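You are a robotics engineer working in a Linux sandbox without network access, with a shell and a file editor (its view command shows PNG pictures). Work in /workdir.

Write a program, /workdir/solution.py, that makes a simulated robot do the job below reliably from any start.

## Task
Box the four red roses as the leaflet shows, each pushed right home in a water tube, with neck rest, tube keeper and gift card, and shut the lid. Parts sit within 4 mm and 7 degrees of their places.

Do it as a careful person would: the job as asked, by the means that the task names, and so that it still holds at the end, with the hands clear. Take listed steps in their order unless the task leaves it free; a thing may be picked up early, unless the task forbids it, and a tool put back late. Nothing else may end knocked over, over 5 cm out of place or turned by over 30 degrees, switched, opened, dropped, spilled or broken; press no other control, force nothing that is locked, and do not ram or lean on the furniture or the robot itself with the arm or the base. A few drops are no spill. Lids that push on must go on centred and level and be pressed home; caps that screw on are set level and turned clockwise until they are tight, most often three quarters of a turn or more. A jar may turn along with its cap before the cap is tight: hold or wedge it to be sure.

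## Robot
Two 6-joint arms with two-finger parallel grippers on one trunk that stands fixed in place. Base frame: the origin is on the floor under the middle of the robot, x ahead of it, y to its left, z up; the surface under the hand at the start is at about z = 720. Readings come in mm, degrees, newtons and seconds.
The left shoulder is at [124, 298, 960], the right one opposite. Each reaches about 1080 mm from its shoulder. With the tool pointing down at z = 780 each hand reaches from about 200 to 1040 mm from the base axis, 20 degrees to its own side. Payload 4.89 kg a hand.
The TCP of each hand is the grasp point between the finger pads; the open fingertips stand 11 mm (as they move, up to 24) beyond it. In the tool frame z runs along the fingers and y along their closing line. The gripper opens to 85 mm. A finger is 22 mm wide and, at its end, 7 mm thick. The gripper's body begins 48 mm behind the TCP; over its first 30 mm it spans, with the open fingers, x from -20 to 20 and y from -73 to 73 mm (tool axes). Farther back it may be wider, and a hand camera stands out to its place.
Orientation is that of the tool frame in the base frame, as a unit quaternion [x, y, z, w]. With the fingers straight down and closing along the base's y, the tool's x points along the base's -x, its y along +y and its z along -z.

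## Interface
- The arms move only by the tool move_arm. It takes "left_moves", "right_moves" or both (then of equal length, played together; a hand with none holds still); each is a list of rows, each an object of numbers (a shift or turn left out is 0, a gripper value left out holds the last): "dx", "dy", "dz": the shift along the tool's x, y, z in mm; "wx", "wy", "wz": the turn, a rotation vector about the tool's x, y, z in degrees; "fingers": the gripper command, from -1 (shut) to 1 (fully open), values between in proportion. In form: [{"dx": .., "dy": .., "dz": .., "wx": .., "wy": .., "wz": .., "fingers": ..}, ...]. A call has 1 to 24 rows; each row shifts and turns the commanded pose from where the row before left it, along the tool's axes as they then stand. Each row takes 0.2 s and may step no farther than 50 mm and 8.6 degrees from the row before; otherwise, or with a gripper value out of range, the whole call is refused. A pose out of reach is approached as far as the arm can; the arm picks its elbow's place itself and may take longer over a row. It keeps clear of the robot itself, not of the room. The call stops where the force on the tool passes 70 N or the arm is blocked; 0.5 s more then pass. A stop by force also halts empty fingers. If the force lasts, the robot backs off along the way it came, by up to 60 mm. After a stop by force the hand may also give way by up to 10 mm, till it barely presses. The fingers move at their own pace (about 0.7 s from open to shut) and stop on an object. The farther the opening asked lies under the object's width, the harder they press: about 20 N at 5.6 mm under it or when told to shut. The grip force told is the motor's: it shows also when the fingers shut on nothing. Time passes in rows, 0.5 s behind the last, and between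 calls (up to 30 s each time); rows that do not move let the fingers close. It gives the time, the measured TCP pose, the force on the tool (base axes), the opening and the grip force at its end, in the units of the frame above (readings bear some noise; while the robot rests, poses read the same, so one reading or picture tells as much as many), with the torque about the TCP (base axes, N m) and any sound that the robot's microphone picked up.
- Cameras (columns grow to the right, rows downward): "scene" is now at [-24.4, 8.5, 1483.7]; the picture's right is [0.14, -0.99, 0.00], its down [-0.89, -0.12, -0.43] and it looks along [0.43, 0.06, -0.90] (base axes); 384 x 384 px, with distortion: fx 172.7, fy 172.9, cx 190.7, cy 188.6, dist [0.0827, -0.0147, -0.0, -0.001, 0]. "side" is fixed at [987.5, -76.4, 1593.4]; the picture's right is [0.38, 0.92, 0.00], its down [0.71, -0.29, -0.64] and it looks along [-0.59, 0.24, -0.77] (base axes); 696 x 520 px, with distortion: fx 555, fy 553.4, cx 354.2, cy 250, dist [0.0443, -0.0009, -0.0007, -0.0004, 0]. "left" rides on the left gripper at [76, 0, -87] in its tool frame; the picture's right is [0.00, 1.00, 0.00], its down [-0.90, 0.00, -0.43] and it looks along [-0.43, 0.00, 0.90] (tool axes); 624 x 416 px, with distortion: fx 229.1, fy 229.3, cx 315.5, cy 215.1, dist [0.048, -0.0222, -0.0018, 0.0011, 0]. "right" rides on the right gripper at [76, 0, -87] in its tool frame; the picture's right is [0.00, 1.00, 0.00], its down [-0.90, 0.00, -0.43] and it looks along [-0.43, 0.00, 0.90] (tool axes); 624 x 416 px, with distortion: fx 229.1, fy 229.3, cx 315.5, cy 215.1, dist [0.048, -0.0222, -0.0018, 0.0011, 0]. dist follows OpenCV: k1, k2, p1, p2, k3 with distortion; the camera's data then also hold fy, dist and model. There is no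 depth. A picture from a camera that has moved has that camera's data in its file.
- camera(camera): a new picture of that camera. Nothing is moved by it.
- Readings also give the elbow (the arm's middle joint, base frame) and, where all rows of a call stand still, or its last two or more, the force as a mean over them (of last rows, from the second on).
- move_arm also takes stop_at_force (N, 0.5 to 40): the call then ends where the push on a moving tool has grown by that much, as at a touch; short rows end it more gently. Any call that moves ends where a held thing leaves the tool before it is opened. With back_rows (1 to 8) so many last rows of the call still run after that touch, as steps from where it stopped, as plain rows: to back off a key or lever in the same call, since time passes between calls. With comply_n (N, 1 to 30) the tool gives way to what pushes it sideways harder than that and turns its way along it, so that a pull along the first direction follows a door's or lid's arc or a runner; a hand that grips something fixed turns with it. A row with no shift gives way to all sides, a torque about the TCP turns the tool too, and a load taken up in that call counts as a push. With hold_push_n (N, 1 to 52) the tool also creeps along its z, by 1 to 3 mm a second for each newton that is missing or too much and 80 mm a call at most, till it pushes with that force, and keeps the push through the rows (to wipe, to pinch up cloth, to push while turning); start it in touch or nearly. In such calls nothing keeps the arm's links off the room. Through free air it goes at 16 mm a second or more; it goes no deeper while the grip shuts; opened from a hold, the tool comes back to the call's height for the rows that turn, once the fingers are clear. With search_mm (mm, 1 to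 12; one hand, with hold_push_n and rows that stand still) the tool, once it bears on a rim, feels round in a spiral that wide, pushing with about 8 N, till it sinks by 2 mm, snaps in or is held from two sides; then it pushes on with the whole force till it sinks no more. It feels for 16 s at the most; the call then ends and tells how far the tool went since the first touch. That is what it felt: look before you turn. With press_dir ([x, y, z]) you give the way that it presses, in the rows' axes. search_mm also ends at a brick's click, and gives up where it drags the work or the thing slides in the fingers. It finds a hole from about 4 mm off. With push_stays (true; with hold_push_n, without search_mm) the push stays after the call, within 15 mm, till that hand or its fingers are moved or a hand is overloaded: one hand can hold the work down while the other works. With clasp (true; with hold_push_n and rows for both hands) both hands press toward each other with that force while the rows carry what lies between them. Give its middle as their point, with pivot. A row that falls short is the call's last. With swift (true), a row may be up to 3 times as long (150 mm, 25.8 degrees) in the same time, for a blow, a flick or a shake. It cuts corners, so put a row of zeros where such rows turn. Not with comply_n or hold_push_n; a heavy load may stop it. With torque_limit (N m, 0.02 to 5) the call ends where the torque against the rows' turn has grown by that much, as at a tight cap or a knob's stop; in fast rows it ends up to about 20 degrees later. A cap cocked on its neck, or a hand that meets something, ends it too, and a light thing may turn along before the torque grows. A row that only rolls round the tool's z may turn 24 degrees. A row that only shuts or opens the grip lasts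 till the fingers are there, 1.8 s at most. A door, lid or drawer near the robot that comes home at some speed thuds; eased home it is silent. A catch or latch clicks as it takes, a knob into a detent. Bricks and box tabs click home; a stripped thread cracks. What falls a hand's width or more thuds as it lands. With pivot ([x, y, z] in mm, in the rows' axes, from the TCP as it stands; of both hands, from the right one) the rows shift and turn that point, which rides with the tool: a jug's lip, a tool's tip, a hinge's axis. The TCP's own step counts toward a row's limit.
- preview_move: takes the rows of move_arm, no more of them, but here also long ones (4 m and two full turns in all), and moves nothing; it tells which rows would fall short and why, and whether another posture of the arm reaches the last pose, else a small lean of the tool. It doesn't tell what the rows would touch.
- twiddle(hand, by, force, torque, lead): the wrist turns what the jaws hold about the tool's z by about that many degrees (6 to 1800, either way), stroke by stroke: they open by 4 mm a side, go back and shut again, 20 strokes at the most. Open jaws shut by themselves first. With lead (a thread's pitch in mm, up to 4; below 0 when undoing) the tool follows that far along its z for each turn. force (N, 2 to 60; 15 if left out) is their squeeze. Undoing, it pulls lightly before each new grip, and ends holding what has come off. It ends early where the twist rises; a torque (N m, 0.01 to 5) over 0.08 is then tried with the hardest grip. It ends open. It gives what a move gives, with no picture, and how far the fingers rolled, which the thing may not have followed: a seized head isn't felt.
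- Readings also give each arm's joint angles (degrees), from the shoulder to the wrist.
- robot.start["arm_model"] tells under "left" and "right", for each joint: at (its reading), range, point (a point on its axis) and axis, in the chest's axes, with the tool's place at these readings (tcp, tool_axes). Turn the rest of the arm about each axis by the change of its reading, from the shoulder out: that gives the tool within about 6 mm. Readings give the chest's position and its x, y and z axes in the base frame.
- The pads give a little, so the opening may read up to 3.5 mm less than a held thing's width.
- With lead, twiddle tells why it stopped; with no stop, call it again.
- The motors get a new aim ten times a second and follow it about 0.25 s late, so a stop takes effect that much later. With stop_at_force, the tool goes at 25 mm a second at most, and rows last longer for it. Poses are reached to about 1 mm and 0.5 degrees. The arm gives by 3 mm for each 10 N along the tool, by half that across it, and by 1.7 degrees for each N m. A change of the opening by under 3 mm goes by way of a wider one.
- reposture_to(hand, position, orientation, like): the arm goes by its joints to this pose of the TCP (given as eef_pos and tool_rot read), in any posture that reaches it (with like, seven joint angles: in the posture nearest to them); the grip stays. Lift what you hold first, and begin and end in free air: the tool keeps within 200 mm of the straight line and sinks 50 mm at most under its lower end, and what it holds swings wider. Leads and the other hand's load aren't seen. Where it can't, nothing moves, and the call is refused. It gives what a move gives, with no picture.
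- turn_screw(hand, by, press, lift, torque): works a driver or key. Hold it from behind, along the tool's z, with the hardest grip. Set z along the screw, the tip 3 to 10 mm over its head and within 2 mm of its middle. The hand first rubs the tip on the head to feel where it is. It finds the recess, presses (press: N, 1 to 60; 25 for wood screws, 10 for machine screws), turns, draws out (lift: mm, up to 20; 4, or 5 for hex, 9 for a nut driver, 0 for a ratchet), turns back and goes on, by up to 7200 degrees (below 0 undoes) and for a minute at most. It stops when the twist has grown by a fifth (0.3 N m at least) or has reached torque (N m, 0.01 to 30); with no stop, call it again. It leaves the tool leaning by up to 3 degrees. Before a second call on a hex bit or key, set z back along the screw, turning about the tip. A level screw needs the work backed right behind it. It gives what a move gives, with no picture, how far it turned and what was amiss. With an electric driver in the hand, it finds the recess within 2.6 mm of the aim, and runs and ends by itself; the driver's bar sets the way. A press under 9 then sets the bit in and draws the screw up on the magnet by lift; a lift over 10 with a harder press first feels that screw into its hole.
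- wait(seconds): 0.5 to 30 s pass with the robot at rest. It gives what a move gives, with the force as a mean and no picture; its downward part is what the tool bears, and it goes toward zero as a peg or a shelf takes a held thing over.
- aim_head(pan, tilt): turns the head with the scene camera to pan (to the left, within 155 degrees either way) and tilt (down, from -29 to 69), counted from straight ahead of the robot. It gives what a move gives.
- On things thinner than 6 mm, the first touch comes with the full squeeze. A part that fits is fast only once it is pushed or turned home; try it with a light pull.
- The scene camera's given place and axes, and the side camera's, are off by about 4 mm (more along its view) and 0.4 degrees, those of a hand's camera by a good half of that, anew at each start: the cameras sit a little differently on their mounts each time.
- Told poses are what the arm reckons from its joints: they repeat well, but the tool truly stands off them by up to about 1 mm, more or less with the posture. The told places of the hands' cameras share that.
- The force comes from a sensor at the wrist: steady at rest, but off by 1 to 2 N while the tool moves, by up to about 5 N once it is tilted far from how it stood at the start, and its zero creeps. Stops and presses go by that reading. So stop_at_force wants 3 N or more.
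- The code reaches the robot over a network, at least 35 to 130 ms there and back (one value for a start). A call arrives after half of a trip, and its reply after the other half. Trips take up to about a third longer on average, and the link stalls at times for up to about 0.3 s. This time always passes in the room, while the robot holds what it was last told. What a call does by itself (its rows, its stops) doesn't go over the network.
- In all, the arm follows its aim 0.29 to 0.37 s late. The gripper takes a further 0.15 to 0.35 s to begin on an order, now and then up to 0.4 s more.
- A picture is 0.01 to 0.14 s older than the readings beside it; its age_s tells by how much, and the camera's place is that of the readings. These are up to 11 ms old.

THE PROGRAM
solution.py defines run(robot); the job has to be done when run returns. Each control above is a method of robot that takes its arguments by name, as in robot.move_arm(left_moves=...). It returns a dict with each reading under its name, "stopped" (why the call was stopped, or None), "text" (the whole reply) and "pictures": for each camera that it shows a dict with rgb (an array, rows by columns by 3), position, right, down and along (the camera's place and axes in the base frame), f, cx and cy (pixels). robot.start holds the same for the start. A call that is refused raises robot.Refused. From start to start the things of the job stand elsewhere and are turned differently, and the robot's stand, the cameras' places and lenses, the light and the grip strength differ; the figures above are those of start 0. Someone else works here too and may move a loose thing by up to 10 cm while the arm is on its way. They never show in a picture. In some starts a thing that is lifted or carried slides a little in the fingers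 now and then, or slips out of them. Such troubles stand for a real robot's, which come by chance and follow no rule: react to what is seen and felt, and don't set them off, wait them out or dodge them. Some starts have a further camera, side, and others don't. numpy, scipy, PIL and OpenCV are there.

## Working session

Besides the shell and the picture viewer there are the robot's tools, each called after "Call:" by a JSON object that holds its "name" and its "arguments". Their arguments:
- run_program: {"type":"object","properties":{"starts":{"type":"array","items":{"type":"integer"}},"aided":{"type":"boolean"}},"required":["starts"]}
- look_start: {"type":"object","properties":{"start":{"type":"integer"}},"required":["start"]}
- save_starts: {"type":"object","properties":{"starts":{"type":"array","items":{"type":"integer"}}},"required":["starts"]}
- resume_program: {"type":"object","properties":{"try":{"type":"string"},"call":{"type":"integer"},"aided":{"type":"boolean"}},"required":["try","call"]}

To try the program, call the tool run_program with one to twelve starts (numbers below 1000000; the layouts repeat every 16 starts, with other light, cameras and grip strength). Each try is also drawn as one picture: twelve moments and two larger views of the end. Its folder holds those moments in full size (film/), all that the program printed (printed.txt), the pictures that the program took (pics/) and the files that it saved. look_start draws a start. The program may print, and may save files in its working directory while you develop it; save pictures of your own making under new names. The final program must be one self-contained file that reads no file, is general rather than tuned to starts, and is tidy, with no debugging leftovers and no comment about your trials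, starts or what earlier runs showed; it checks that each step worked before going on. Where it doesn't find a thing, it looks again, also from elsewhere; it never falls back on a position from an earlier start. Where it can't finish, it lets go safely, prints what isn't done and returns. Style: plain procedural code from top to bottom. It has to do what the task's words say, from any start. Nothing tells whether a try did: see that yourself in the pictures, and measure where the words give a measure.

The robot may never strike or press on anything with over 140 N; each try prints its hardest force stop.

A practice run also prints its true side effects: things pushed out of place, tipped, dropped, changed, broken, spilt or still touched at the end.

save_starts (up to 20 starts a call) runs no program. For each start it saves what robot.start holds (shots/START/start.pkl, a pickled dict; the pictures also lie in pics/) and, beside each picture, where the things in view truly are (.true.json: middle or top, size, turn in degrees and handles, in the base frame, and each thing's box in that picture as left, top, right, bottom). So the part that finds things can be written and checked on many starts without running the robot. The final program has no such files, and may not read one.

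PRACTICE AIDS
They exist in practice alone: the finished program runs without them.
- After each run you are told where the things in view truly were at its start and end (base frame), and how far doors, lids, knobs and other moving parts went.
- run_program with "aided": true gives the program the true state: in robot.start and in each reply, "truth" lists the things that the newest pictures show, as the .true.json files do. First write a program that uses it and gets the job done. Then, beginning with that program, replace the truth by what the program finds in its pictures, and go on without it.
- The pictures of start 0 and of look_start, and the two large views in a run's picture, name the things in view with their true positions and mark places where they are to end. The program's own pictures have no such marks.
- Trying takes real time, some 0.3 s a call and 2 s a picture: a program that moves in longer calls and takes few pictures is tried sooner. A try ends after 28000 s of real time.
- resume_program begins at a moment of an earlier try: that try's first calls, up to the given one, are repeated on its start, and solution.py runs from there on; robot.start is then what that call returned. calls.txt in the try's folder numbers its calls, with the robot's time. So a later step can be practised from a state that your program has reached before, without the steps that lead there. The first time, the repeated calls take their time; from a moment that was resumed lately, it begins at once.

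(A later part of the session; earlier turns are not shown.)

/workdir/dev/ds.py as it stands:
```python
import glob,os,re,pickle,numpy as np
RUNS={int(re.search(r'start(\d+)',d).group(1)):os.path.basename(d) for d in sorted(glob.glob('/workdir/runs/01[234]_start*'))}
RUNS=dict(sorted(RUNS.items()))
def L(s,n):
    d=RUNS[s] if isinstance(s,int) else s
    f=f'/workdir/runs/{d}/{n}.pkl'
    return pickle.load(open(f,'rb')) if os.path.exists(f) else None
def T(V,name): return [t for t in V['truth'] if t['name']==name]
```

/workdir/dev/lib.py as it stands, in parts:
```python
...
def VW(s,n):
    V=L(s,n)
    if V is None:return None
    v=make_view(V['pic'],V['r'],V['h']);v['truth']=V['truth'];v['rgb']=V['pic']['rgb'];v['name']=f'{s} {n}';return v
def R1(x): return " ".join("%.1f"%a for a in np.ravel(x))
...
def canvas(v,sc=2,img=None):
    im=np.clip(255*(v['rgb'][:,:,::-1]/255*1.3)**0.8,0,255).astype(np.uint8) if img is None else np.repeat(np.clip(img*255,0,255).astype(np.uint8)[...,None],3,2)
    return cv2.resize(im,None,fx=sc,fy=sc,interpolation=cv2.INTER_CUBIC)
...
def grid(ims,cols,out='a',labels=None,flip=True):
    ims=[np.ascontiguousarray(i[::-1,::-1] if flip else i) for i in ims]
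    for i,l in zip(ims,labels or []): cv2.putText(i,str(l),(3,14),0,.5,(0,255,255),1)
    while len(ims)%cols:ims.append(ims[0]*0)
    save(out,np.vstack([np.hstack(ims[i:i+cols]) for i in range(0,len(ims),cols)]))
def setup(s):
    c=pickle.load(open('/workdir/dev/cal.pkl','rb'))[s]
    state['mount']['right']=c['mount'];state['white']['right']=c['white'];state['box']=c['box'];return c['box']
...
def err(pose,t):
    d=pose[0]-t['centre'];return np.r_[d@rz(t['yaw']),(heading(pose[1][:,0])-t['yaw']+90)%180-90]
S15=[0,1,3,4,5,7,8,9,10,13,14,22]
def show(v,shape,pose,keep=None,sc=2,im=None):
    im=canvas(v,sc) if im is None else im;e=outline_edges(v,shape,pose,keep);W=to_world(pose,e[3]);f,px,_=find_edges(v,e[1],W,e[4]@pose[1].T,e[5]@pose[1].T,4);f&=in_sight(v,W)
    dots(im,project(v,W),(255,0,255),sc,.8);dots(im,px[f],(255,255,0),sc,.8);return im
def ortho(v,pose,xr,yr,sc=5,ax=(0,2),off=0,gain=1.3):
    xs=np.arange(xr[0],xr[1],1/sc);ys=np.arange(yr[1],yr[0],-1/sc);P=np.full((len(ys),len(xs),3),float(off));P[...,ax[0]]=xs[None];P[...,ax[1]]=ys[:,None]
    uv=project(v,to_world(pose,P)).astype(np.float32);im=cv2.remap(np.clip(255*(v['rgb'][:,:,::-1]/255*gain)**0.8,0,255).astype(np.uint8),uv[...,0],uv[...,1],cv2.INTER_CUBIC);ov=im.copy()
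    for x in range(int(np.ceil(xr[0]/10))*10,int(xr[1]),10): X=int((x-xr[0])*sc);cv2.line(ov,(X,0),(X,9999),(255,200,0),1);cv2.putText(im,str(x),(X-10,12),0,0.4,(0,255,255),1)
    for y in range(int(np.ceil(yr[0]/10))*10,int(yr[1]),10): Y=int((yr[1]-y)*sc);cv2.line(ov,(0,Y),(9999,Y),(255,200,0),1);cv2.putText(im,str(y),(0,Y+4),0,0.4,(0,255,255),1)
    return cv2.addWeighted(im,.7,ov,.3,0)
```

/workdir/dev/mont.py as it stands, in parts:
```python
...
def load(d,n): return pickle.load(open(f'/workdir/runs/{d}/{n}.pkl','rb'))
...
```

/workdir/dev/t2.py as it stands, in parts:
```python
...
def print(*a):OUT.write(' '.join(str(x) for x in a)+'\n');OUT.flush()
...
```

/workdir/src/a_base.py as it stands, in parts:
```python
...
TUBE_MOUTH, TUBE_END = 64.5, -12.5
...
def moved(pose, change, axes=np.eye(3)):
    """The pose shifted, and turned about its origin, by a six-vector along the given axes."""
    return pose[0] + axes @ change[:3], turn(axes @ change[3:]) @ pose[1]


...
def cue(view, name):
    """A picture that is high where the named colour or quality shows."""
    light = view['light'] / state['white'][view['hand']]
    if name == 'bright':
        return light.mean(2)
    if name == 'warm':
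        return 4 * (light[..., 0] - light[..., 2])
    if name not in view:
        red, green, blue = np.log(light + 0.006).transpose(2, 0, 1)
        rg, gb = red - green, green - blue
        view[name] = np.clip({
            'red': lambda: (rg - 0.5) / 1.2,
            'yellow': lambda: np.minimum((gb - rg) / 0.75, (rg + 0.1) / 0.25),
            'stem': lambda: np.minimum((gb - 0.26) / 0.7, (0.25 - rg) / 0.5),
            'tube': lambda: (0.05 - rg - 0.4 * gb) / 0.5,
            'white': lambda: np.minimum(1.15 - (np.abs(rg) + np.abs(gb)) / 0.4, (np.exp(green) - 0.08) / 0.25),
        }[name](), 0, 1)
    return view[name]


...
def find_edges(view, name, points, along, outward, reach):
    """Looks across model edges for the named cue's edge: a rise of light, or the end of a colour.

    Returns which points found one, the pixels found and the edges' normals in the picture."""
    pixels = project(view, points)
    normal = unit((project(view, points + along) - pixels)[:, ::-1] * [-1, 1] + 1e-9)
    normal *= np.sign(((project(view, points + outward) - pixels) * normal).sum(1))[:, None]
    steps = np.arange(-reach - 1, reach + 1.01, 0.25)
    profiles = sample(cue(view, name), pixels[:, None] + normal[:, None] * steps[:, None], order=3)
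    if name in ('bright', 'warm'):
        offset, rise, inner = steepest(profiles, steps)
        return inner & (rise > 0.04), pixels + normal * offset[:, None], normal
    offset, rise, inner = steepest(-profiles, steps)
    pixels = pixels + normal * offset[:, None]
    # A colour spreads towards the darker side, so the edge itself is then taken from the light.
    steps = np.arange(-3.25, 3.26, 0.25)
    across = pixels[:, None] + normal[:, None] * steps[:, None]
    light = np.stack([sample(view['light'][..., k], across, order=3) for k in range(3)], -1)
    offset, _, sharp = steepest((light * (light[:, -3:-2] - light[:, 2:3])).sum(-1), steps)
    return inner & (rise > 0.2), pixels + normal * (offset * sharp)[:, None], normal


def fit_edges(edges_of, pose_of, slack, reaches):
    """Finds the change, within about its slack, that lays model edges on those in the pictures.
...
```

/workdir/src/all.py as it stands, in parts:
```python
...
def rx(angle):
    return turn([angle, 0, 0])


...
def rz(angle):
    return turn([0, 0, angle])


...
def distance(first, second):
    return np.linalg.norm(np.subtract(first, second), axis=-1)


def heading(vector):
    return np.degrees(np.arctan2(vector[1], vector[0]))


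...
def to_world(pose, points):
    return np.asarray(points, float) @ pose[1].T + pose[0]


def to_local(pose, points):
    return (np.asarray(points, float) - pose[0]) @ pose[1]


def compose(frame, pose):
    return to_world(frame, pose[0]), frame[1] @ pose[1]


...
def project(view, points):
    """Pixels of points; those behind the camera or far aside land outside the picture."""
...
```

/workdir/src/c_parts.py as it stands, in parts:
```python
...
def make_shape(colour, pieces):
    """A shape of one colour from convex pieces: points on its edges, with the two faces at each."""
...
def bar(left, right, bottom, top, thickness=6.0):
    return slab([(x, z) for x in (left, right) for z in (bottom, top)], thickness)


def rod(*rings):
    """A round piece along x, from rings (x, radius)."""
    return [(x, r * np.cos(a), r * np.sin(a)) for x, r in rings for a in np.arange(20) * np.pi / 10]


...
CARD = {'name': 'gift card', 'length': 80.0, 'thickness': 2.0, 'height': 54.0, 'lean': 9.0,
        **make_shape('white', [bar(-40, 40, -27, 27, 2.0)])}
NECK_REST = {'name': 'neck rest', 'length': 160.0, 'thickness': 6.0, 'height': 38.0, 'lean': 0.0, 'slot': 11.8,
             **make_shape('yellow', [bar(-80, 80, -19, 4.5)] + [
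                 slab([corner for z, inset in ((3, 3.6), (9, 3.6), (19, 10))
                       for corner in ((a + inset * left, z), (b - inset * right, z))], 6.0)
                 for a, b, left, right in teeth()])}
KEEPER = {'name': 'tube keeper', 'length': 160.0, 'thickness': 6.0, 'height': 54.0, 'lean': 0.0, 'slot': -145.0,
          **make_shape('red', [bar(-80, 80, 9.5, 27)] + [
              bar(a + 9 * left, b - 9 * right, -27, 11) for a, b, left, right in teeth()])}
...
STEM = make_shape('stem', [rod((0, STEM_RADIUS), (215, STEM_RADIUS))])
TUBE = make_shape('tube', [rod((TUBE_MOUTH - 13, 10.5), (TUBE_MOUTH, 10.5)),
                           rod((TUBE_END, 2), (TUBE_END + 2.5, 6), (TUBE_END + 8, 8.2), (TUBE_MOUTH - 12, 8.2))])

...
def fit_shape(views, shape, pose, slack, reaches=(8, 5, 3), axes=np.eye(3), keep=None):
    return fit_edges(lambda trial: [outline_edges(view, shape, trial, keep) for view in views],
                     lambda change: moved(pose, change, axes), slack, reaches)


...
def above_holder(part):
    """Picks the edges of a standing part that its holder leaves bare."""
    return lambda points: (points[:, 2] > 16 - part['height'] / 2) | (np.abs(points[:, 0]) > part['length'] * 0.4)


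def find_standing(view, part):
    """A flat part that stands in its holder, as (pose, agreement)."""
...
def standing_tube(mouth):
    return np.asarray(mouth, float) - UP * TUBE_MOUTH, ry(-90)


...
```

View /workdir/pics/a.png

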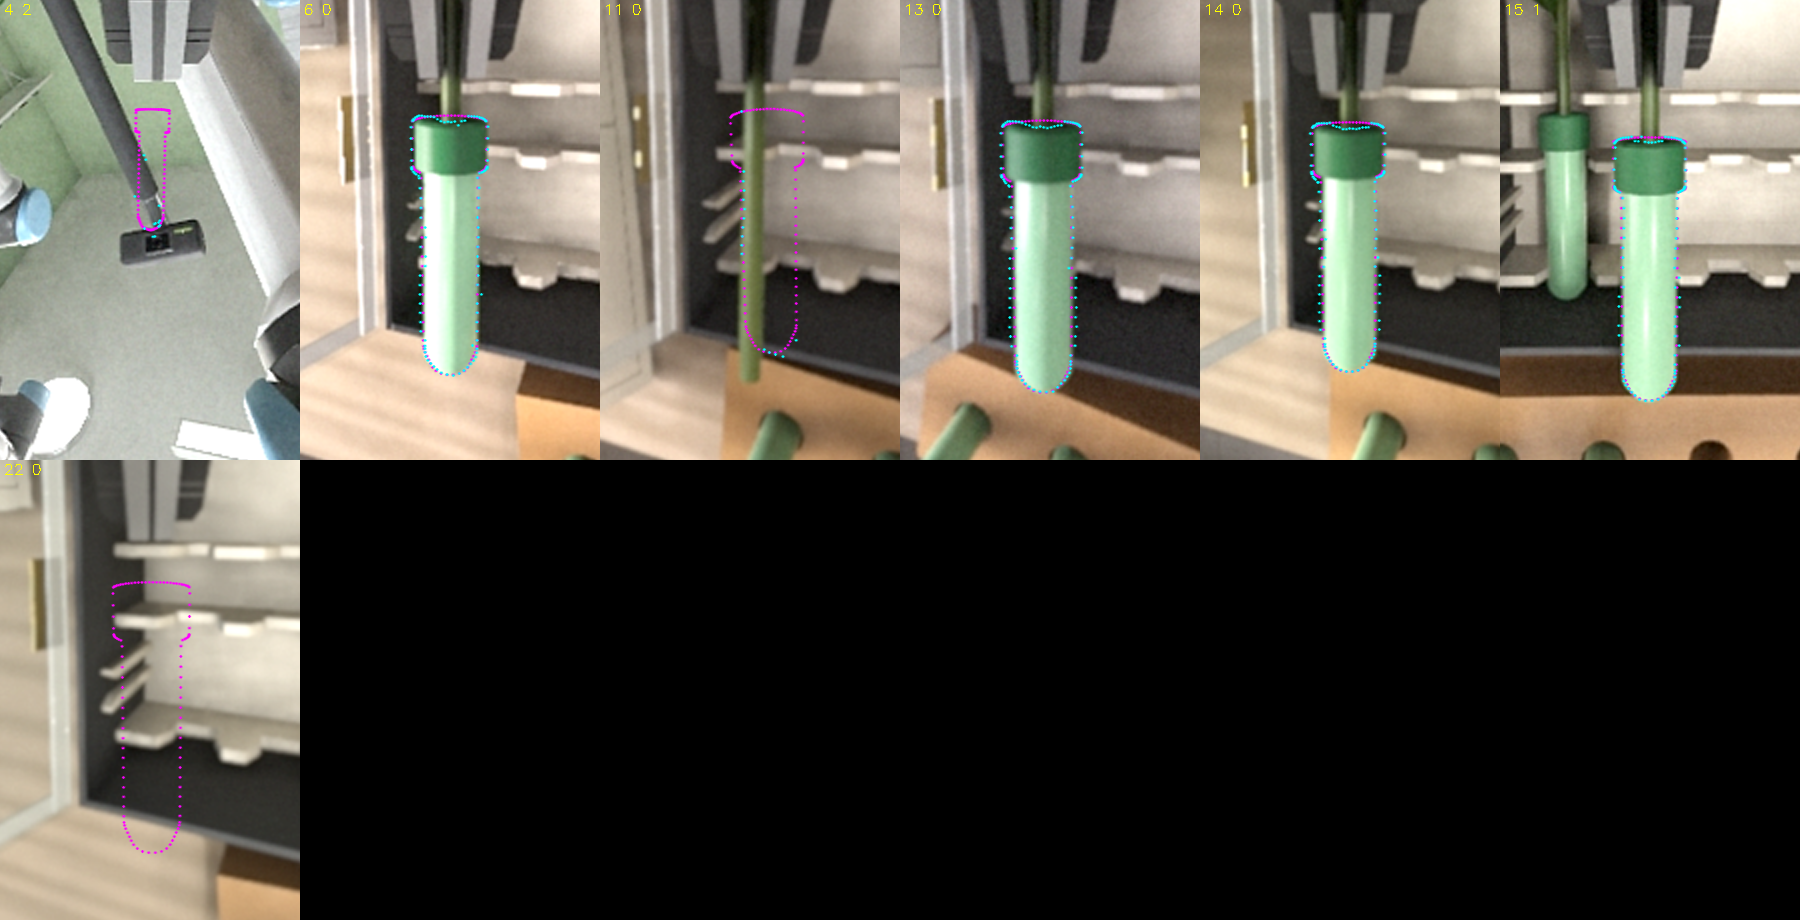

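```bash
cd /workdir/dev; grep -n -i "card\|lid" ../runs/014_start18/out.txt | cut -c1-200;grep -n -i "lid" ../runs/014_start9/out.txt | tail -4| cut -c1-200; cat > e14.py <<'EOF'
from lib import *
import pickle
ims=[]
for s,n in ((18,'cal1'),(18,'r0_laid'),(2,'r0_laid'),(2,'r0_box')):
    box=setup(s);v=VW(s,n);ims.append(ortho(v,box,(-100,30),(0,70),6,(0,2),-77.5))
grid(ims,2,flip=False)
for n,t,tg,p,R,gap,T_,txt in pickle.load(open('/workdir/runs/014_start18/log.pkl','rb')):
    c=[x for x in T_ if x['name']=='gift card']
    if tg=='card' and c and p[0]>380: print(n,t,np.round(to_local(setup(18),p),1),gap,np.round(to_local(setup(18),c[0]['centre']),1),c[0]['tilt'],txt[-100:] if txt else '')
for s in (9,18):
  for n,t,tg,p,R,gap,T_,txt in pickle.load(open(f'/workdir/runs/014_start{s}/log.pkl','rb')):
    c=[x['now'] for x in T_ if 'now' in x]
    if tg=='lid': print(c,'F' if txt else '',end=' ')
  print()
EOF
python e14.py
```

```text
1:card gap 24 off 0
2:  hold card [ 0.9 -0.1 42.4] -96.0 0 2.0 20.3
3:  changed card gift card [448.0, 50.0, 771.0] [448.0, 54.0, 760.0] -88.0 15
4:PLACED gift card [-45.8 -78.5  40. ] -88.0 15
38:  changed r3 gift card [448.0, 54.0, 760.0] [442.0, 52.0, 760.0] -88.0 15
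45:   lid heard: thud
46:  changed lid gift card [443.0, 53.0, 760.0] [443.0, 51.0, 751.0] -88.0 0
47:LID [-0.0]
11:  SLID card 47.9 [-209.2  -47.7  145.8] -> [-207.5  -45.8  145.7] [246.0, -77.0, 753.0] -108.0 9 gap 0.0
56:   lid heard: thud
57:LID [-0.0]
move_arm 39.0 [-43.1 -78.3 140.8] 2.0 [-42.6 -77.8  98. ] 0 
move_arm 40.1 [-41.8 -78.4 140.9] 2.0 [-41.7 -78.8  98. ] 0 
move_arm 41.1 [-42.  -78.4 141. ] 2.0 [-40.7 -78.9  98. ] 1 
camera 41.1 [-42.  -78.4 141. ] 2.0 [-40.7 -78.9  98. ] 1 
move_arm 43.3 [-42.9 -78.5 106.2] 2.0 [-41.7 -78.8  64. ] 0 
move_arm 44.4 [-42.7 -78.5 107.3] 2.0 [-41.7 -78.8  65. ] 0 
camera 44.4 [-42.7 -78.5 107.3] 2.0 [-41.7 -78.8  65. ] 0 
move_arm 46.3 [-42.4 -78.3  93.1] 2.0 [-41.7 -78.8  51. ] 1 by as much as was asked; the commanded pose now lies on the row's line, as far along as the tool got
camera 46.3 [-42.4 -78.3  93.1] 2.0 [-41.7 -78.8  51. ] 1 
move_arm 47.9 [-42.4 -78.4  93.1] 12.0 [-45.7 -78.7  40. ] 15 
move_arm 49.2 [-42.  -78.8 149.1] 12.0 [-45.7 -78.7  40. ] 15 
camera 49.2 [-42.  -78.8 149.1] 12.0 [-45.7 -78.7  40. ] 15 
[112.0]  [112.0]  [112.0]  [112.0]  [112.0]  [103.4]  [93.2]  [75.1]  [65.0]  [54.8]  [45.0]  [45.1]  [35.2]  [25.1]  [14.9]  [8.0]  [8.0]  [2.9]  [-0.0]  [-0.0]  [-0.0]  [-0.0]  
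[112.0]  [112.0]  [112.0]  [112.0]  [112.0]  [103.1]  [93.0]  [74.9]  [65.0]  [54.8]  [45.0]  [45.0]  [35.2]  [25.1]  [15.2]  [8.1]  [8.1]  [4.2]  [4.1]  [4.1] F [-0.0]  [-0.0]  
```

View /workdir/pics/a.png

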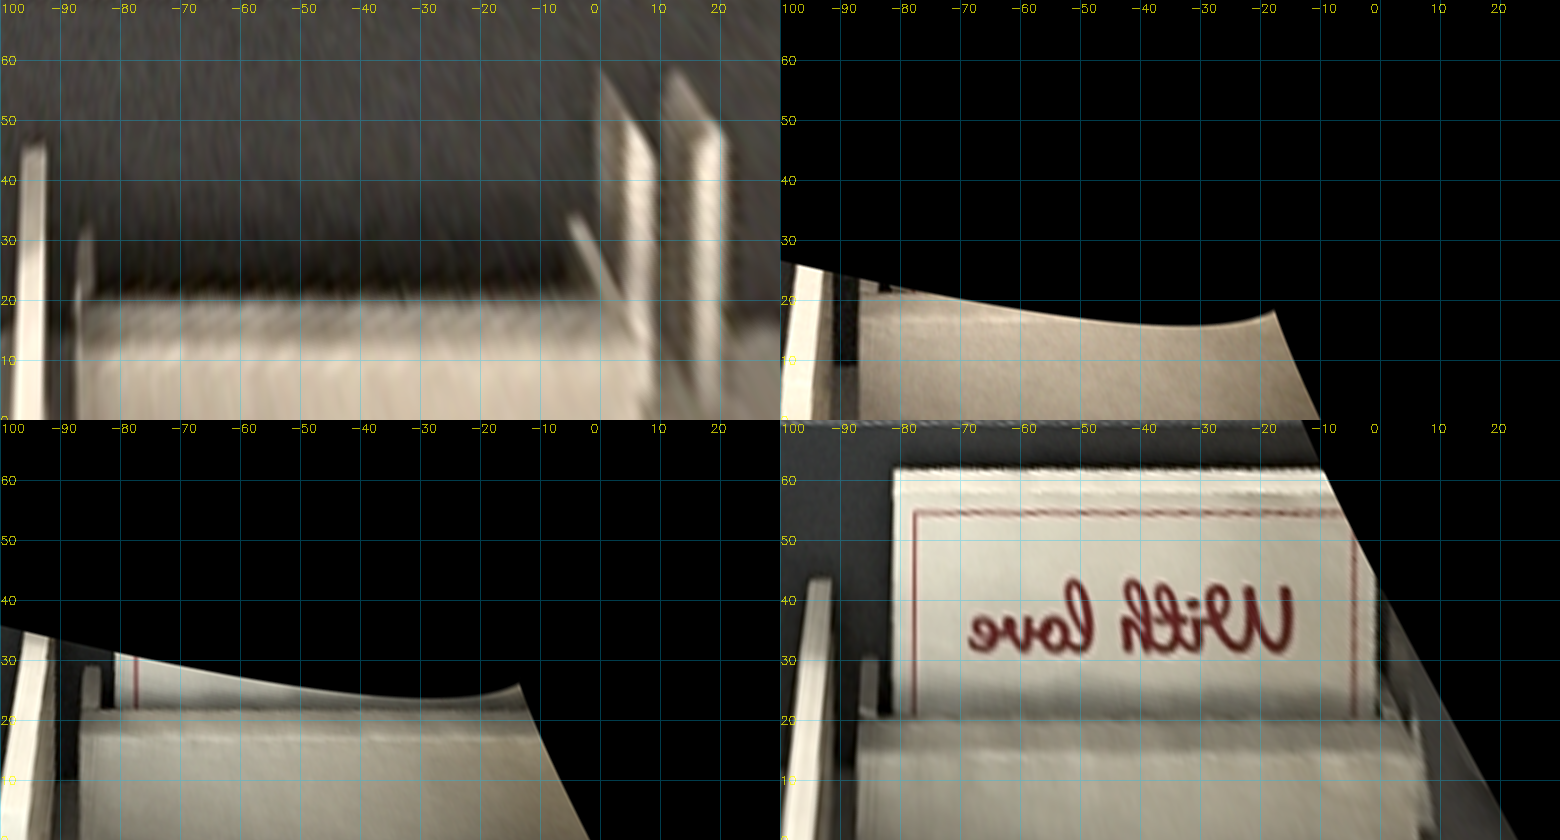

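```bash
cd /workdir/dev; ls ../runs/01[34]*/*lostv*; grep -h LOST ../runs/01[34]*/out.txt; grep -h "SLID r0" ../runs/013_start22/out.txt; cat > e14.py <<'EOF'
from lib import *
ims=[];lab=[]
for f in sorted(glob.glob('/workdir/runs/01[34]*/*lostv*')):
    r,n=f.split('/')[-2:];ims.append(canvas(VW(r,n[:-4]),1));lab.append(r+n)
for s,n in ((22,'r1_up'),(3,'lid_end'),(3,'lid_pre'),(3,'full')):
    ims.append(canvas(VW(s,n),1));lab.append(n)
grid(ims,3,labels=lab)
EOF
python e14.py
```

```text
../runs/014_start10/neck_lostv0.pkl
../runs/014_start10/r0_lostv0.pkl
../runs/014_start4/card_lostv0.pkl
../runs/014_start4/r2_lostv0.pkl
../runs/014_start4/r3_lostv0.pkl
  LOST [([407.0, 118.0, 741.0], -84.0, 90)]
  LOST [([447.0, -257.0, 734.0], 0.0, 85), ([443.0, -344.0, 734.0], -1.0, 85)]
  LOST [([407.0, -92.0, 734.0], -93.0, 62)]
  LOST [([381.0, -365.0, 734.0], 80.0, 85), ([569.0, -53.0, 750.0], -3.0, 90)]
  LOST [([374.0, -305.0, 734.0], -85.0, 87), ([533.0, -87.0, 751.0], 83.0, 91)]
  SLID r0 110.5 [-37.8  -0.   -7. ] -> [-51.7  -1.   19.5] [296.0, -244.0, 734.0] 0.0 85 gap 0.0
```

View /workdir/pics/a.png

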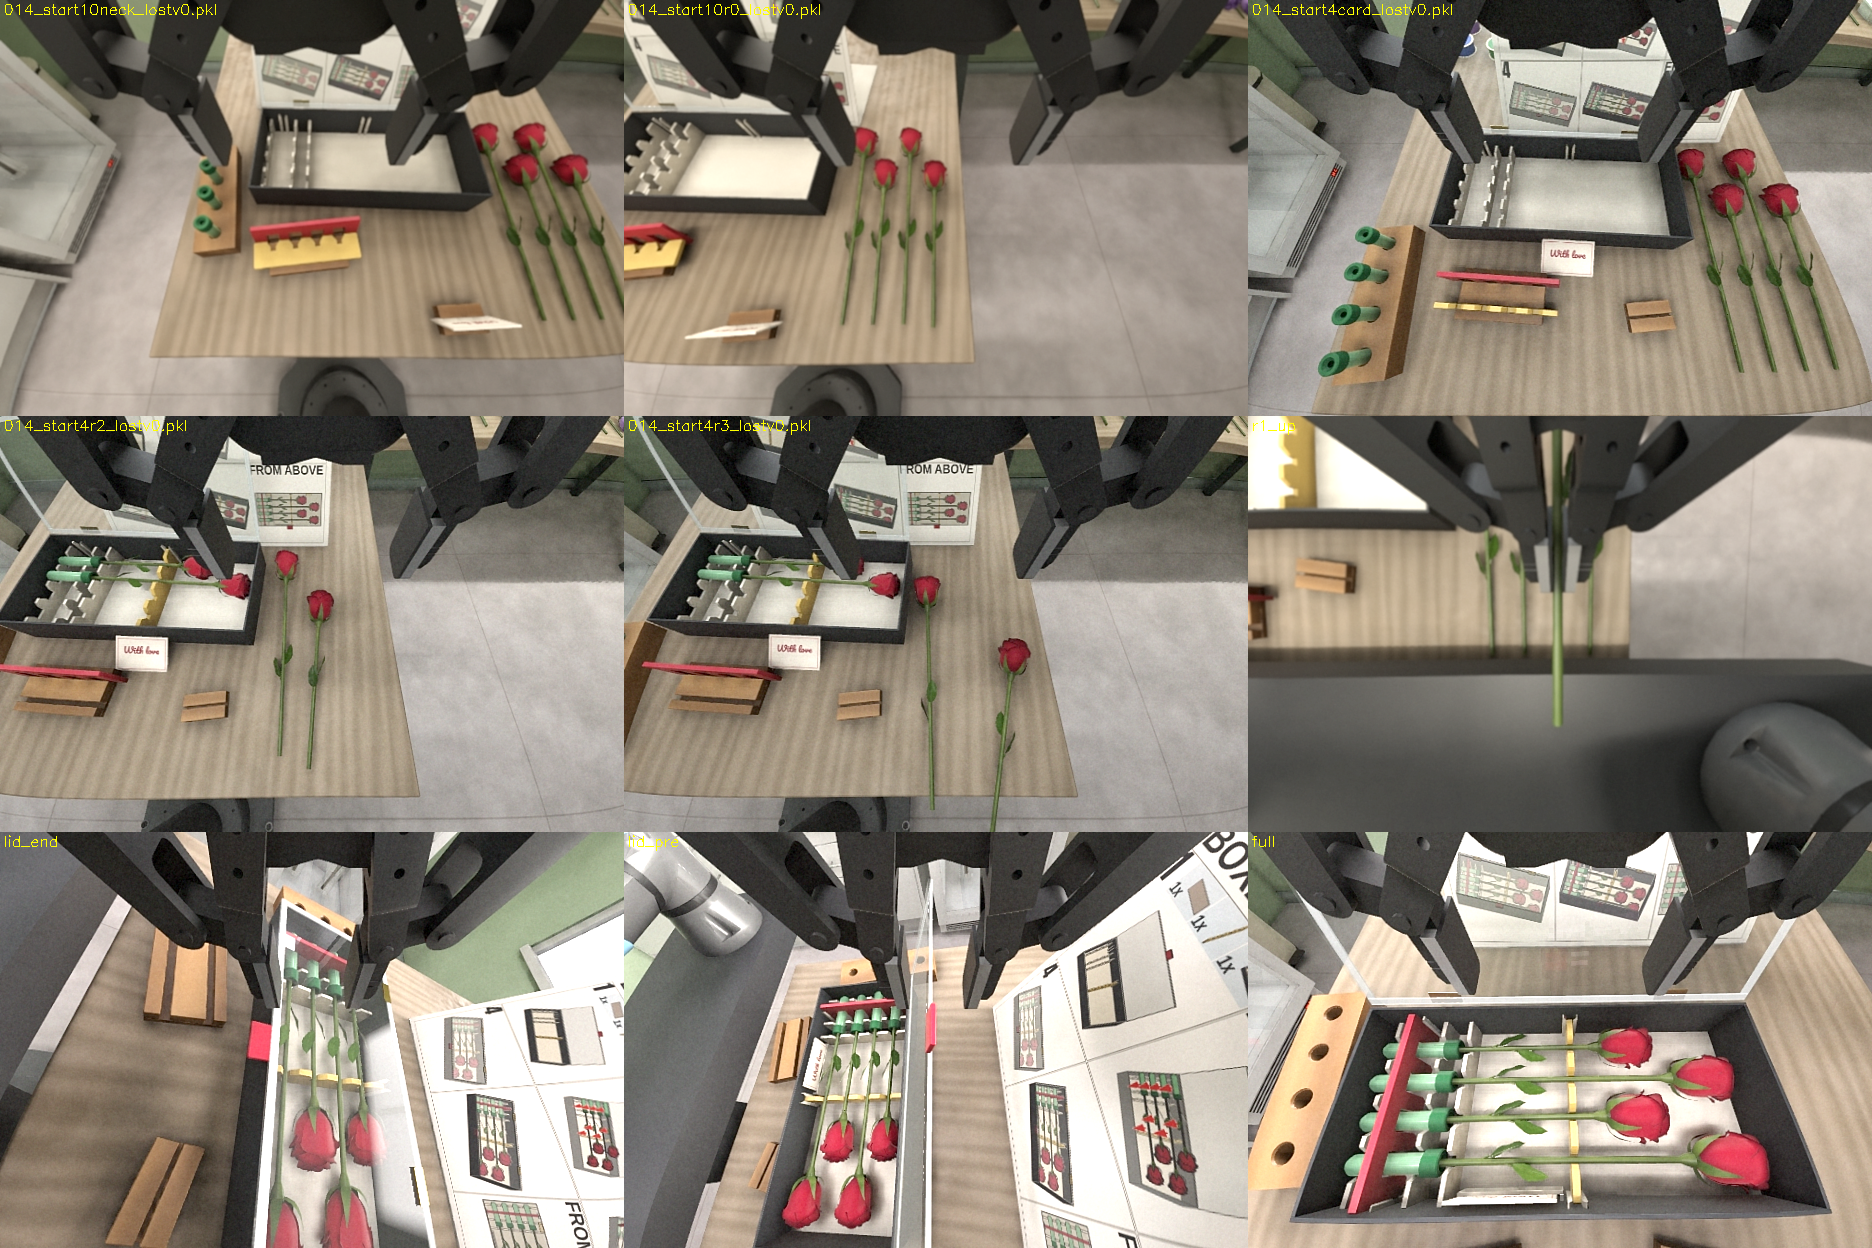

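```bash
cd /workdir; sed -i 's/(TUBE_MOUTH - 13, 10.5), (TUBE_MOUTH, 10.5)/(TUBE_MOUTH - 13, 10.6), (TUBE_MOUTH, 10.6)/; s/(TUBE_END + 8, 8.2), (TUBE_MOUTH - 12, 8.2)/(TUBE_END + 8, 8.4), (TUBE_MOUTH - 12, 8.4)/' src/c_parts.py; cd dev; cat > e15.py <<'EOF'
from lib import *
rng=np.random.default_rng(0)
for s in RUNS:
    box=setup(s);print(s,end=' ')
    for i in range(4):
        v=VW(s,f'r{i}_over');h=VW(s,f'r{i}_high');k=VW('015_start%d'%s if s in S15 else s,'rack')
        if v is None:continue
        t=min(T(v,'water tube'),key=lambda t:distance(t['centre'],v['tool'][0]));m=np.r_[t['centre'][:2],t['foot_top_z'][1]]
        g=standing_tube(m+np.r_[rng.normal(0,1.5,2),0]);ax=rz(heading(v['tool'][1][:,1])-90)
        p,q=fit_shape([v],TUBE,g,[5,5,0,0,0,0],(8,5,3),keep=tube_top)
        p2,q2=fit_shape([v,k],TUBE,(g[0]+[0,0,rng.choice([-4,4])],g[1]),[5,5,8,0,0,0],(10,6,3),keep=tube_top)
        p3,q3=fit_shape([v,h],TUBE,(g[0]+[0,0,rng.choice([-4,4])],g[1]),[5,5,8,0,0,0],(10,6,3),keep=tube_top)
        e=lambda p:(to_world(p,[64.5,0,0])-m)@ax
        print('%.2f'%q,R1(e(p)[:2]),'z %.1f %.1f'%(e(p2)[2],e(p3)[2]),end=' | ')
    print()
for s in RUNS:
    box=setup(s);print(s,end=' ')
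    for part,n in ((CARD,'card'),(NECK_REST,'neck'),(KEEPER,'tube')):
        v=VW(s,n+'_pre')
        if v is None or not T(v,part['name']) or (n=='card' and s in(9,10,15)):continue
        t=T(v,part['name'])[0];g=(t['centre']+np.r_[rng.normal(0,1.5,2),0],rz(t['yaw']+rng.normal(0,1.5))@rx(part['lean']))
        p,q=fit_shape([v],part,g,[4,4,0,0,0,4],(8,5,3,2),keep=above_holder(part))
        print(n,'%.2f'%q,R1(err(p,t)[[0,1,3]]),end=' | ')
    v=VW(s,'lid_end')
    TAB=make_shape('red',[bar(-15,15,-1.5,1.5,17)])
    p,q=fit_shape([v],TAB,compose(box,(np.array([0,-92.5,65.5]),np.eye(3))),[3,0,10,0,0,0],(10,6,3),axes=box[1]);print('tab %.2f'%q,R1(to_local(box,p[0])))
EOF
python e15.py
```

```text
0 0.72 -1.0 -0.4 z -0.6 -0.4 | 0.61 -1.7 0.1 z -1.0 -1.9 | 0.67 -1.2 -0.1 z -1.0 -1.8 | 0.58 -1.0 0.0 z -1.1 -4.0 | 
1 0.63 -1.2 -0.8 z -1.4 -1.9 | 0.73 -1.5 -0.4 z -1.5 -1.1 | 0.78 -1.4 -0.3 z -1.4 -0.9 | 0.75 -1.9 -0.6 z -1.9 -1.5 | 
2 0.73 -0.8 -0.5 z -0.4 -0.4 | 0.73 -0.4 -0.7 z -0.4 -0.3 | 0.80 -0.7 -0.1 z -0.6 -0.4 | 0.80 -0.7 -0.7 z -1.0 -0.1 | 
3 0.66 -0.7 0.5 z -0.7 0.1 | 0.66 -1.4 -0.1 z -2.8 -1.5 | 0.66 -1.8 0.0 z -2.6 -1.0 | 0.73 -1.2 -0.9 z -2.0 -1.5 | 
4 0.70 -0.8 -0.4 z -0.8 -0.7 | 0.66 -1.0 -0.1 z -0.7 -1.1 | 0.00 -2.0 0.1 z 4.0 -4.0 | 0.79 -1.2 -0.5 z -1.2 -0.4 | 
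5 0.84 -0.3 0.3 z -0.2 -0.5 | 0.78 -1.2 -0.5 z -0.7 -0.9 | 0.75 -1.4 -0.6 z -4.2 -0.5 | 0.79 -0.7 -0.5 z -8.1 -0.6 | 
6 0.54 -2.2 -0.4 z -1.5 -3.5 | 0.55 -1.6 -0.3 z -1.1 -2.4 | 0.64 -1.9 -0.7 z -1.5 -1.6 | 0.40 -3.2 -0.8 z -2.1 -8.5 | 
7 0.63 -0.5 -0.8 z -0.2 -0.3 | 0.57 -0.7 -0.1 z -0.4 -0.8 | 0.58 -0.4 -0.3 z -1.1 -1.0 | 0.58 -0.4 -0.5 z -0.9 -3.5 | 
8 0.73 -0.9 -0.2 z -0.4 -3.2 | 0.55 -1.6 -0.7 z -0.9 0.1 | 0.60 -1.9 -0.3 z -0.9 -0.8 | 0.69 -1.6 0.4 z -0.7 -1.5 | 
9 0.66 -1.0 -0.8 z -0.3 -1.5 | 0.60 -1.1 -1.0 z -0.1 -0.8 | 0.64 -0.9 -0.3 z -0.6 -2.0 | 0.76 -1.7 -0.1 z -0.2 -1.7 | 
10 0.64 -1.3 -0.0 z -0.9 -2.6 | 0.58 -1.2 0.2 z -0.7 -0.6 | 0.55 -1.1 -0.8 z -0.8 -0.0 | 0.63 -0.9 0.0 z -1.3 -2.1 | 
11 0.61 -0.6 -0.3 z -1.3 -3.1 | 0.60 -0.4 -0.3 z -0.4 -2.2 | 0.55 -1.2 -0.6 z -0.8 -3.6 | 0.58 -0.2 -0.7 z -0.8 -1.1 | 
12 0.84 -1.4 0.4 z -0.7 -0.6 | 0.73 -0.8 0.0 z -0.1 -0.3 | 0.79 -1.5 0.1 z -0.6 -1.0 | 0.78 -0.5 1.0 z 0.3 0.5 | 
13 0.56 -2.4 -0.1 z -0.9 -1.6 | 0.61 -2.7 0.0 z -1.0 -4.4 | 0.52 -3.3 0.2 z -1.6 -2.8 | 0.51 -3.0 0.6 z -1.1 -5.8 | 
14 0.93 -1.2 -0.7 z 0.2 -0.9 | 0.60 -1.6 0.3 z -0.2 -2.6 | 0.57 -1.6 -0.2 z -0.2 -2.0 | 0.52 -2.0 -0.6 z -1.2 -5.7 | 
15 0.64 3.6 -1.2 z -2.2 -1.5 | 0.62 3.3 -1.3 z -1.9 -2.0 | 0.63 3.4 -1.0 z -1.7 -0.9 | 0.70 3.9 -0.4 z -0.8 -0.7 | 
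16 0.79 -1.3 -0.1 z -0.4 0.2 | 0.76 -1.9 0.1 z -0.9 -0.5 | 0.73 -1.8 -0.0 z -0.8 -1.1 | 0.68 -0.8 0.4 z -0.3 0.3 | 
17 0.54 -0.7 -1.7 z -0.7 -5.4 | 0.54 -0.8 -1.1 z -0.8 -5.1 | 0.63 -0.7 -0.8 z -0.6 -4.7 | 0.58 -0.9 -0.6 z -0.3 -3.4 | 
18 0.67 -1.7 -0.5 z -1.0 -2.5 | 0.68 -1.7 -0.6 z -0.8 -1.3 | 0.67 -1.3 0.0 z -1.2 -1.8 | 0.71 -0.7 -0.5 z -1.4 -0.8 | 
22 0.52 -0.6 0.5 z -0.4 -6.2 | 0.61 -0.6 1.0 z -0.6 -2.2 | 0.64 -0.9 0.3 z -0.4 -2.5 | 0.55 -1.0 -0.1 z -0.1 -0.2 | 
0 card 0.94 -1.9 0.1 0.5 | neck 0.73 0.1 0.2 0.3 | tube 0.81 -0.6 0.9 0.4 | tab 0.61 -1.9 -92.5 65.2
1 card 0.88 -1.3 0.4 0.5 | neck 0.90 0.6 0.3 0.5 | tube 0.81 0.3 0.3 0.1 | tab 0.75 1.1 -92.5 65.0
2 card 0.98 -0.7 0.3 -0.0 | neck 0.94 0.2 -0.1 0.4 | tube 0.84 -0.9 -0.4 0.7 | tab 0.83 -1.4 -92.5 64.5
3 card 0.87 -1.7 0.2 0.3 | neck 0.95 0.6 0.1 0.2 | tube 0.84 -0.4 0.0 0.1 | tab 0.75 -2.0 -92.5 65.9
4 card 0.95 -2.2 0.2 0.2 | neck 0.86 0.0 0.9 0.2 | tube 0.88 -0.5 0.4 0.4 | tab 0.81 -1.3 -92.5 66.0
5 card 0.92 -1.6 -0.9 1.1 | neck 0.89 0.1 -0.5 0.2 | tube 0.86 -1.4 -0.3 0.4 | tab 0.75 -0.1 -92.5 69.2
6 card 0.93 -1.1 -0.4 1.0 | neck 0.78 0.4 -0.2 0.1 | tube 0.98 1.4 0.0 0.0 | tab 0.50 -0.7 -92.5 61.0
7 card 0.99 -1.7 0.3 0.3 | neck 0.82 0.1 -0.1 0.2 | tube 0.80 -0.9 0.6 -0.0 | tab 0.81 -1.9 -92.5 65.0
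8 card 1.00 -1.2 -0.9 0.6 | neck 0.93 -0.0 -0.8 0.1 | Traceback (most recent call last):
  File "/workdir/dev/e15.py", line 26, in <module>
    p,q=fit_shape([v],TAB,compose(box,(np.array([0,-92.5,65.5]),np.eye(3))),[3,0,10,0,0,0],(10,6,3),axes=box[1]);print('tab %.2f'%q,R1(to_local(box,p[0])))
        ~~~~~~~~~^^^^^^^^^^^^^^^^^^^^^^^^^^^^^^^^^^^^^^^^^^^^^^^^^^^^^^^^^^^^^^^^^^^^^^^^^^^^^^^^^^^^^^^^^^^^^^^
  File "/workdir/src/all.py", line 408, in fit_shape
    return fit_edges(lambda trial: [outline_edges(view, shape, trial, keep) for view in views],
                     lambda change: moved(pose, change, axes), slack, reaches)
  File "/workdir/src/all.py", line 220, in fit_edges
    for view, name, held, points, along, outward in edges_of(pose):
                                                    ~~~~~~~~^^^^^^
  File "/workdir/src/all.py", line 408, in <lambda>
    return fit_edges(lambda trial: [outline_edges(view, shape, trial, keep) for view in views],
                                    ~~~~~~~~~~~~~^^^^^^^^^^^^^^^^^^^^^^^^^^
  File "/workdir/src/all.py", line 391, in outline_edges
    eye = to_local(pose, camera_of(view)[0])
                         ~~~~~~~~~^^^^^^
  File "/workdir/src/all.py", line 114, in camera_of
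    return compose(view['tool'], state['mount'][view['hand']])
                   ~~~~^^^^^^^^
TypeError: 'NoneType' object is not subscriptable
```

```bash
cd /workdir/dev; cat > e16.py <<'EOF'
from lib import *
ims=[];lab=[]
def crop(im,v,P,w=60,h=60,sc=6):
    c=((project(v,P)+.5)*sc).astype(int);im=cv2.copyMakeBorder(im,600,600,600,600,0);return im[c[1]+600-h*3:c[1]+600+h*3,c[0]+600-w*3:c[0]+600+w*3]
for s,i in ((13,2),(6,3),(2,1),(0,1),(17,0)):
    box=setup(s);v=VW(s,f'r{i}_over')
    t=min(T(v,'water tube'),key=lambda t:distance(t['centre'],v['tool'][0]));m=np.r_[t['centre'][:2],t['foot_top_z'][1]]
    ims.append(crop(show(v,TUBE,standing_tube(m),tube_top,6),v,m-[0,0,12],60,80));lab.append(s)
for s in (0,4,3,7,8):
    box=setup(s);v=VW(s,'card_pre');t=T(v,'gift card')[0];g=(np.array(t['centre']),rz(t['yaw'])@rx(9))
    ims.append(crop(show(v,CARD,g,above_holder(CARD),3),v,g[0]+[0,0,20],60,80,3));lab.append(s)
grid(ims,5,labels=lab)
EOF
python e16.py
```

```text
(no output)
```

View /workdir/pics/a.png

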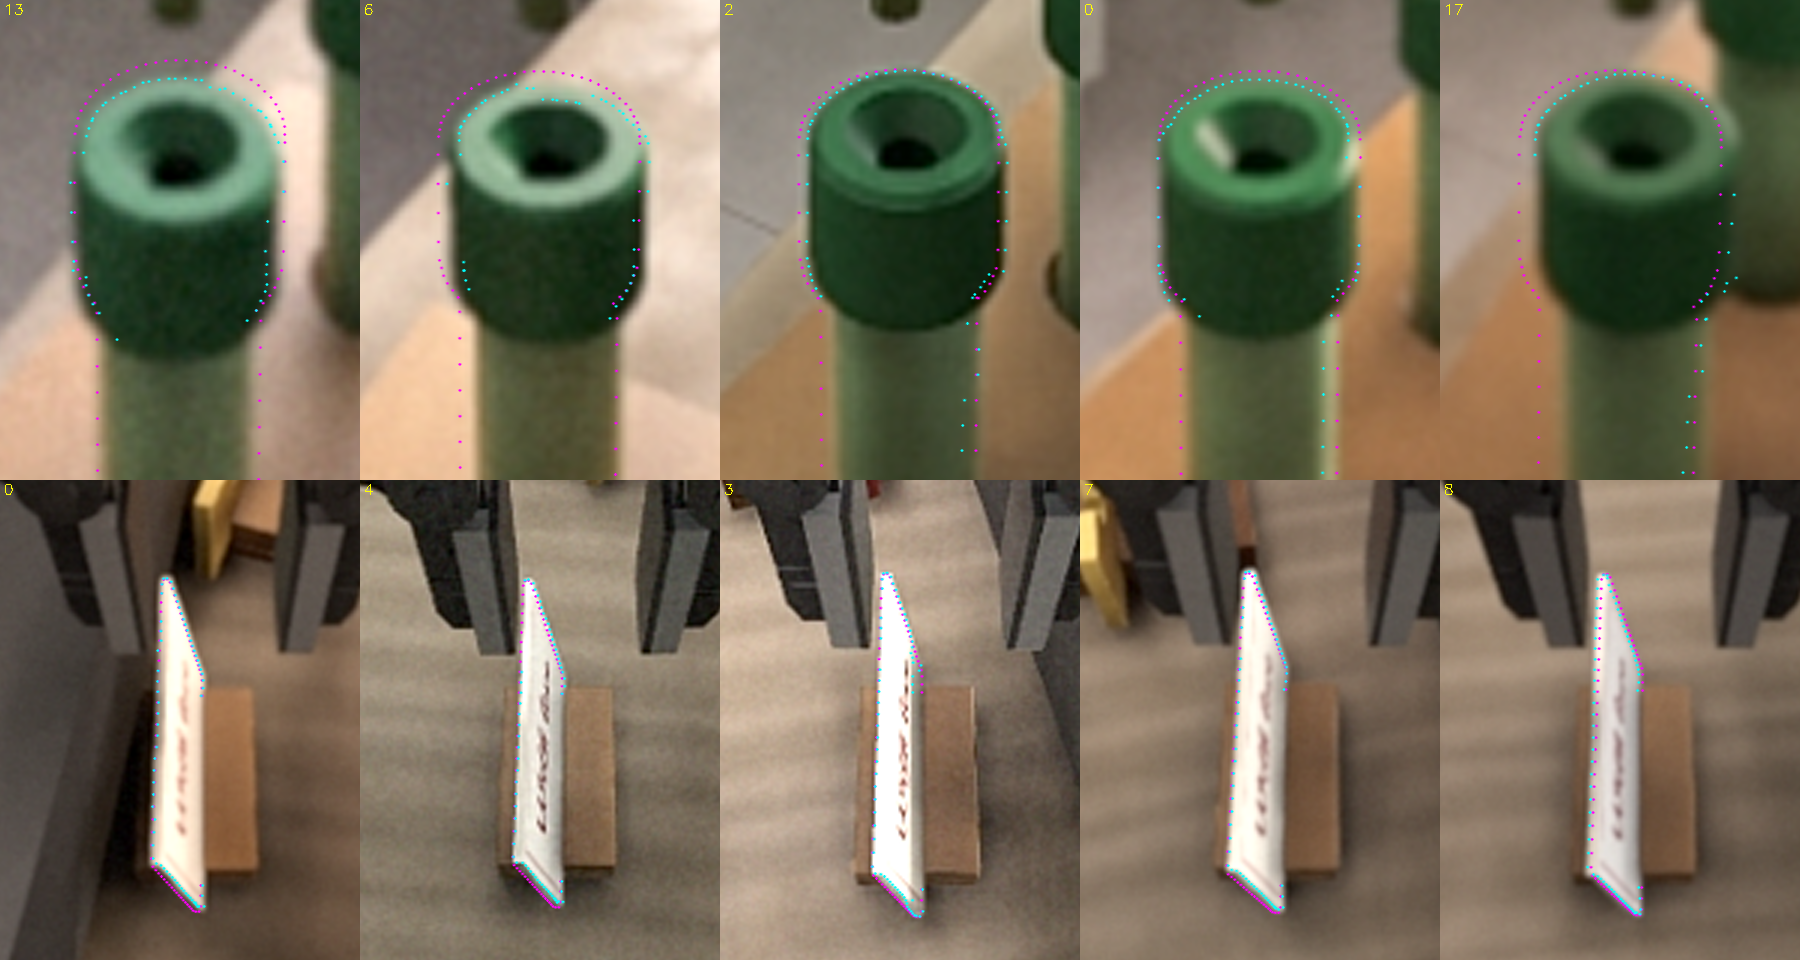

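```bash
cd /workdir; python - <<'EOF'
import re
f='src/a_base.py';s=open(f).read()
s=s.replace("""    if name == 'warm':
        return 4 *""","""    if name == 'shade':
        return np.log(light[..., 1] + 0.005) / 4
    if name == 'warm':
        return 4 *""").replace("if name in ('bright', 'warm'):","if name in ('bright', 'shade', 'warm'):")
open(f,'w').write(s)
f='src/c_parts.py';s=open(f).read()
s=s.replace("rod((TUBE_MOUTH - 13, 10.6), (TUBE_MOUTH, 10.6))","rod((TUBE_MOUTH - 13, 10.6), (TUBE_MOUTH - 1.2, 10.6), (TUBE_MOUTH, 9.4))")
open(f,'w').write(s)
EOF
cd dev; cat > e15.py <<'EOF'
from lib import *
rng=np.random.default_rng(0)
def fit_mouth(view,tube):
    out=np.array([(0,np.cos(a),np.sin(a)) for a in np.arange(40)*np.pi/20])
    edges=[(view,'shade',False,out*6.2+(TUBE_MOUTH,0,0),np.cross(out,(1,0,0)),out)]
    return fit_edges(lambda _:edges,lambda c:moved(tube,c),[2,2,0,0,0,0],(3.5,2.5))
E=[]
for s in RUNS:
    box=setup(s);print(s,end=' ')
    for i in range(4):
        v=VW(s,f'r{i}_over')
        if v is None:continue
        t=min(T(v,'water tube'),key=lambda t:distance(t['centre'],v['tool'][0]));m=np.r_[t['centre'][:2],t['foot_top_z'][1]]
        g=standing_tube(m+np.r_[rng.normal(0,1.5,2),0]);ax=rz(heading(v['tool'][1][:,1])-90)
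        p,q=fit_shape([v],TUBE,g,[5,5,0,0,0,0],(8,5,3),keep=tube_top)
        p2,q2=fit_mouth(v,p)
        e=lambda p:(to_world(p,[64.5,0,0])-m)@ax
        if s!=15 and q>0:E.append(np.r_[e(p)[:2],e(p2)[:2],q,q2])
E=np.array(E);print();print(E.mean(0),E.std(0),E.min(0),E.max(0))
for s in S15:
    box=setup(s);r='015_start%d'%s;v=VW(r,'front');p,q=find_standing(v,CARD);t=T(v,'gift card')[0];print(s,'%.2f'%q,R1(err(p,t)[[0,1,3]]),end=' | ')
EOF
python e15.py
```

```text
0 1 2 3 4 5 6 7 8 9 10 11 12 13 14 15 16 17 18 22 
[ 0.13 -0.21 -0.   -0.27  0.7   0.83] [0.66 0.48 0.77 0.46 0.1  0.11] [-1.78 -1.66 -2.44 -1.63  0.39  0.6 ] [1.35 1.05 1.26 0.84 0.94 1.  ]
0 0.99 0.4 1.4 -0.1 | 1 0.88 0.6 0.2 0.3 | 3 0.89 0.5 0.5 -0.0 | 4 0.99 0.4 0.4 -0.1 | 5 0.99 0.2 0.7 0.5 | 7 0.97 -0.6 0.8 0.1 | 8 0.99 1.0 -0.9 0.4 | 9 0.92 0.8 -1.1 -0.0 | 10 0.44 -104.8 361.6 -5.1 | 13 0.99 0.4 -0.8 0.3 | 14 0.94 -0.1 -1.1 0.1 | 22 0.92 0.4 -0.8 0.6 | 
```

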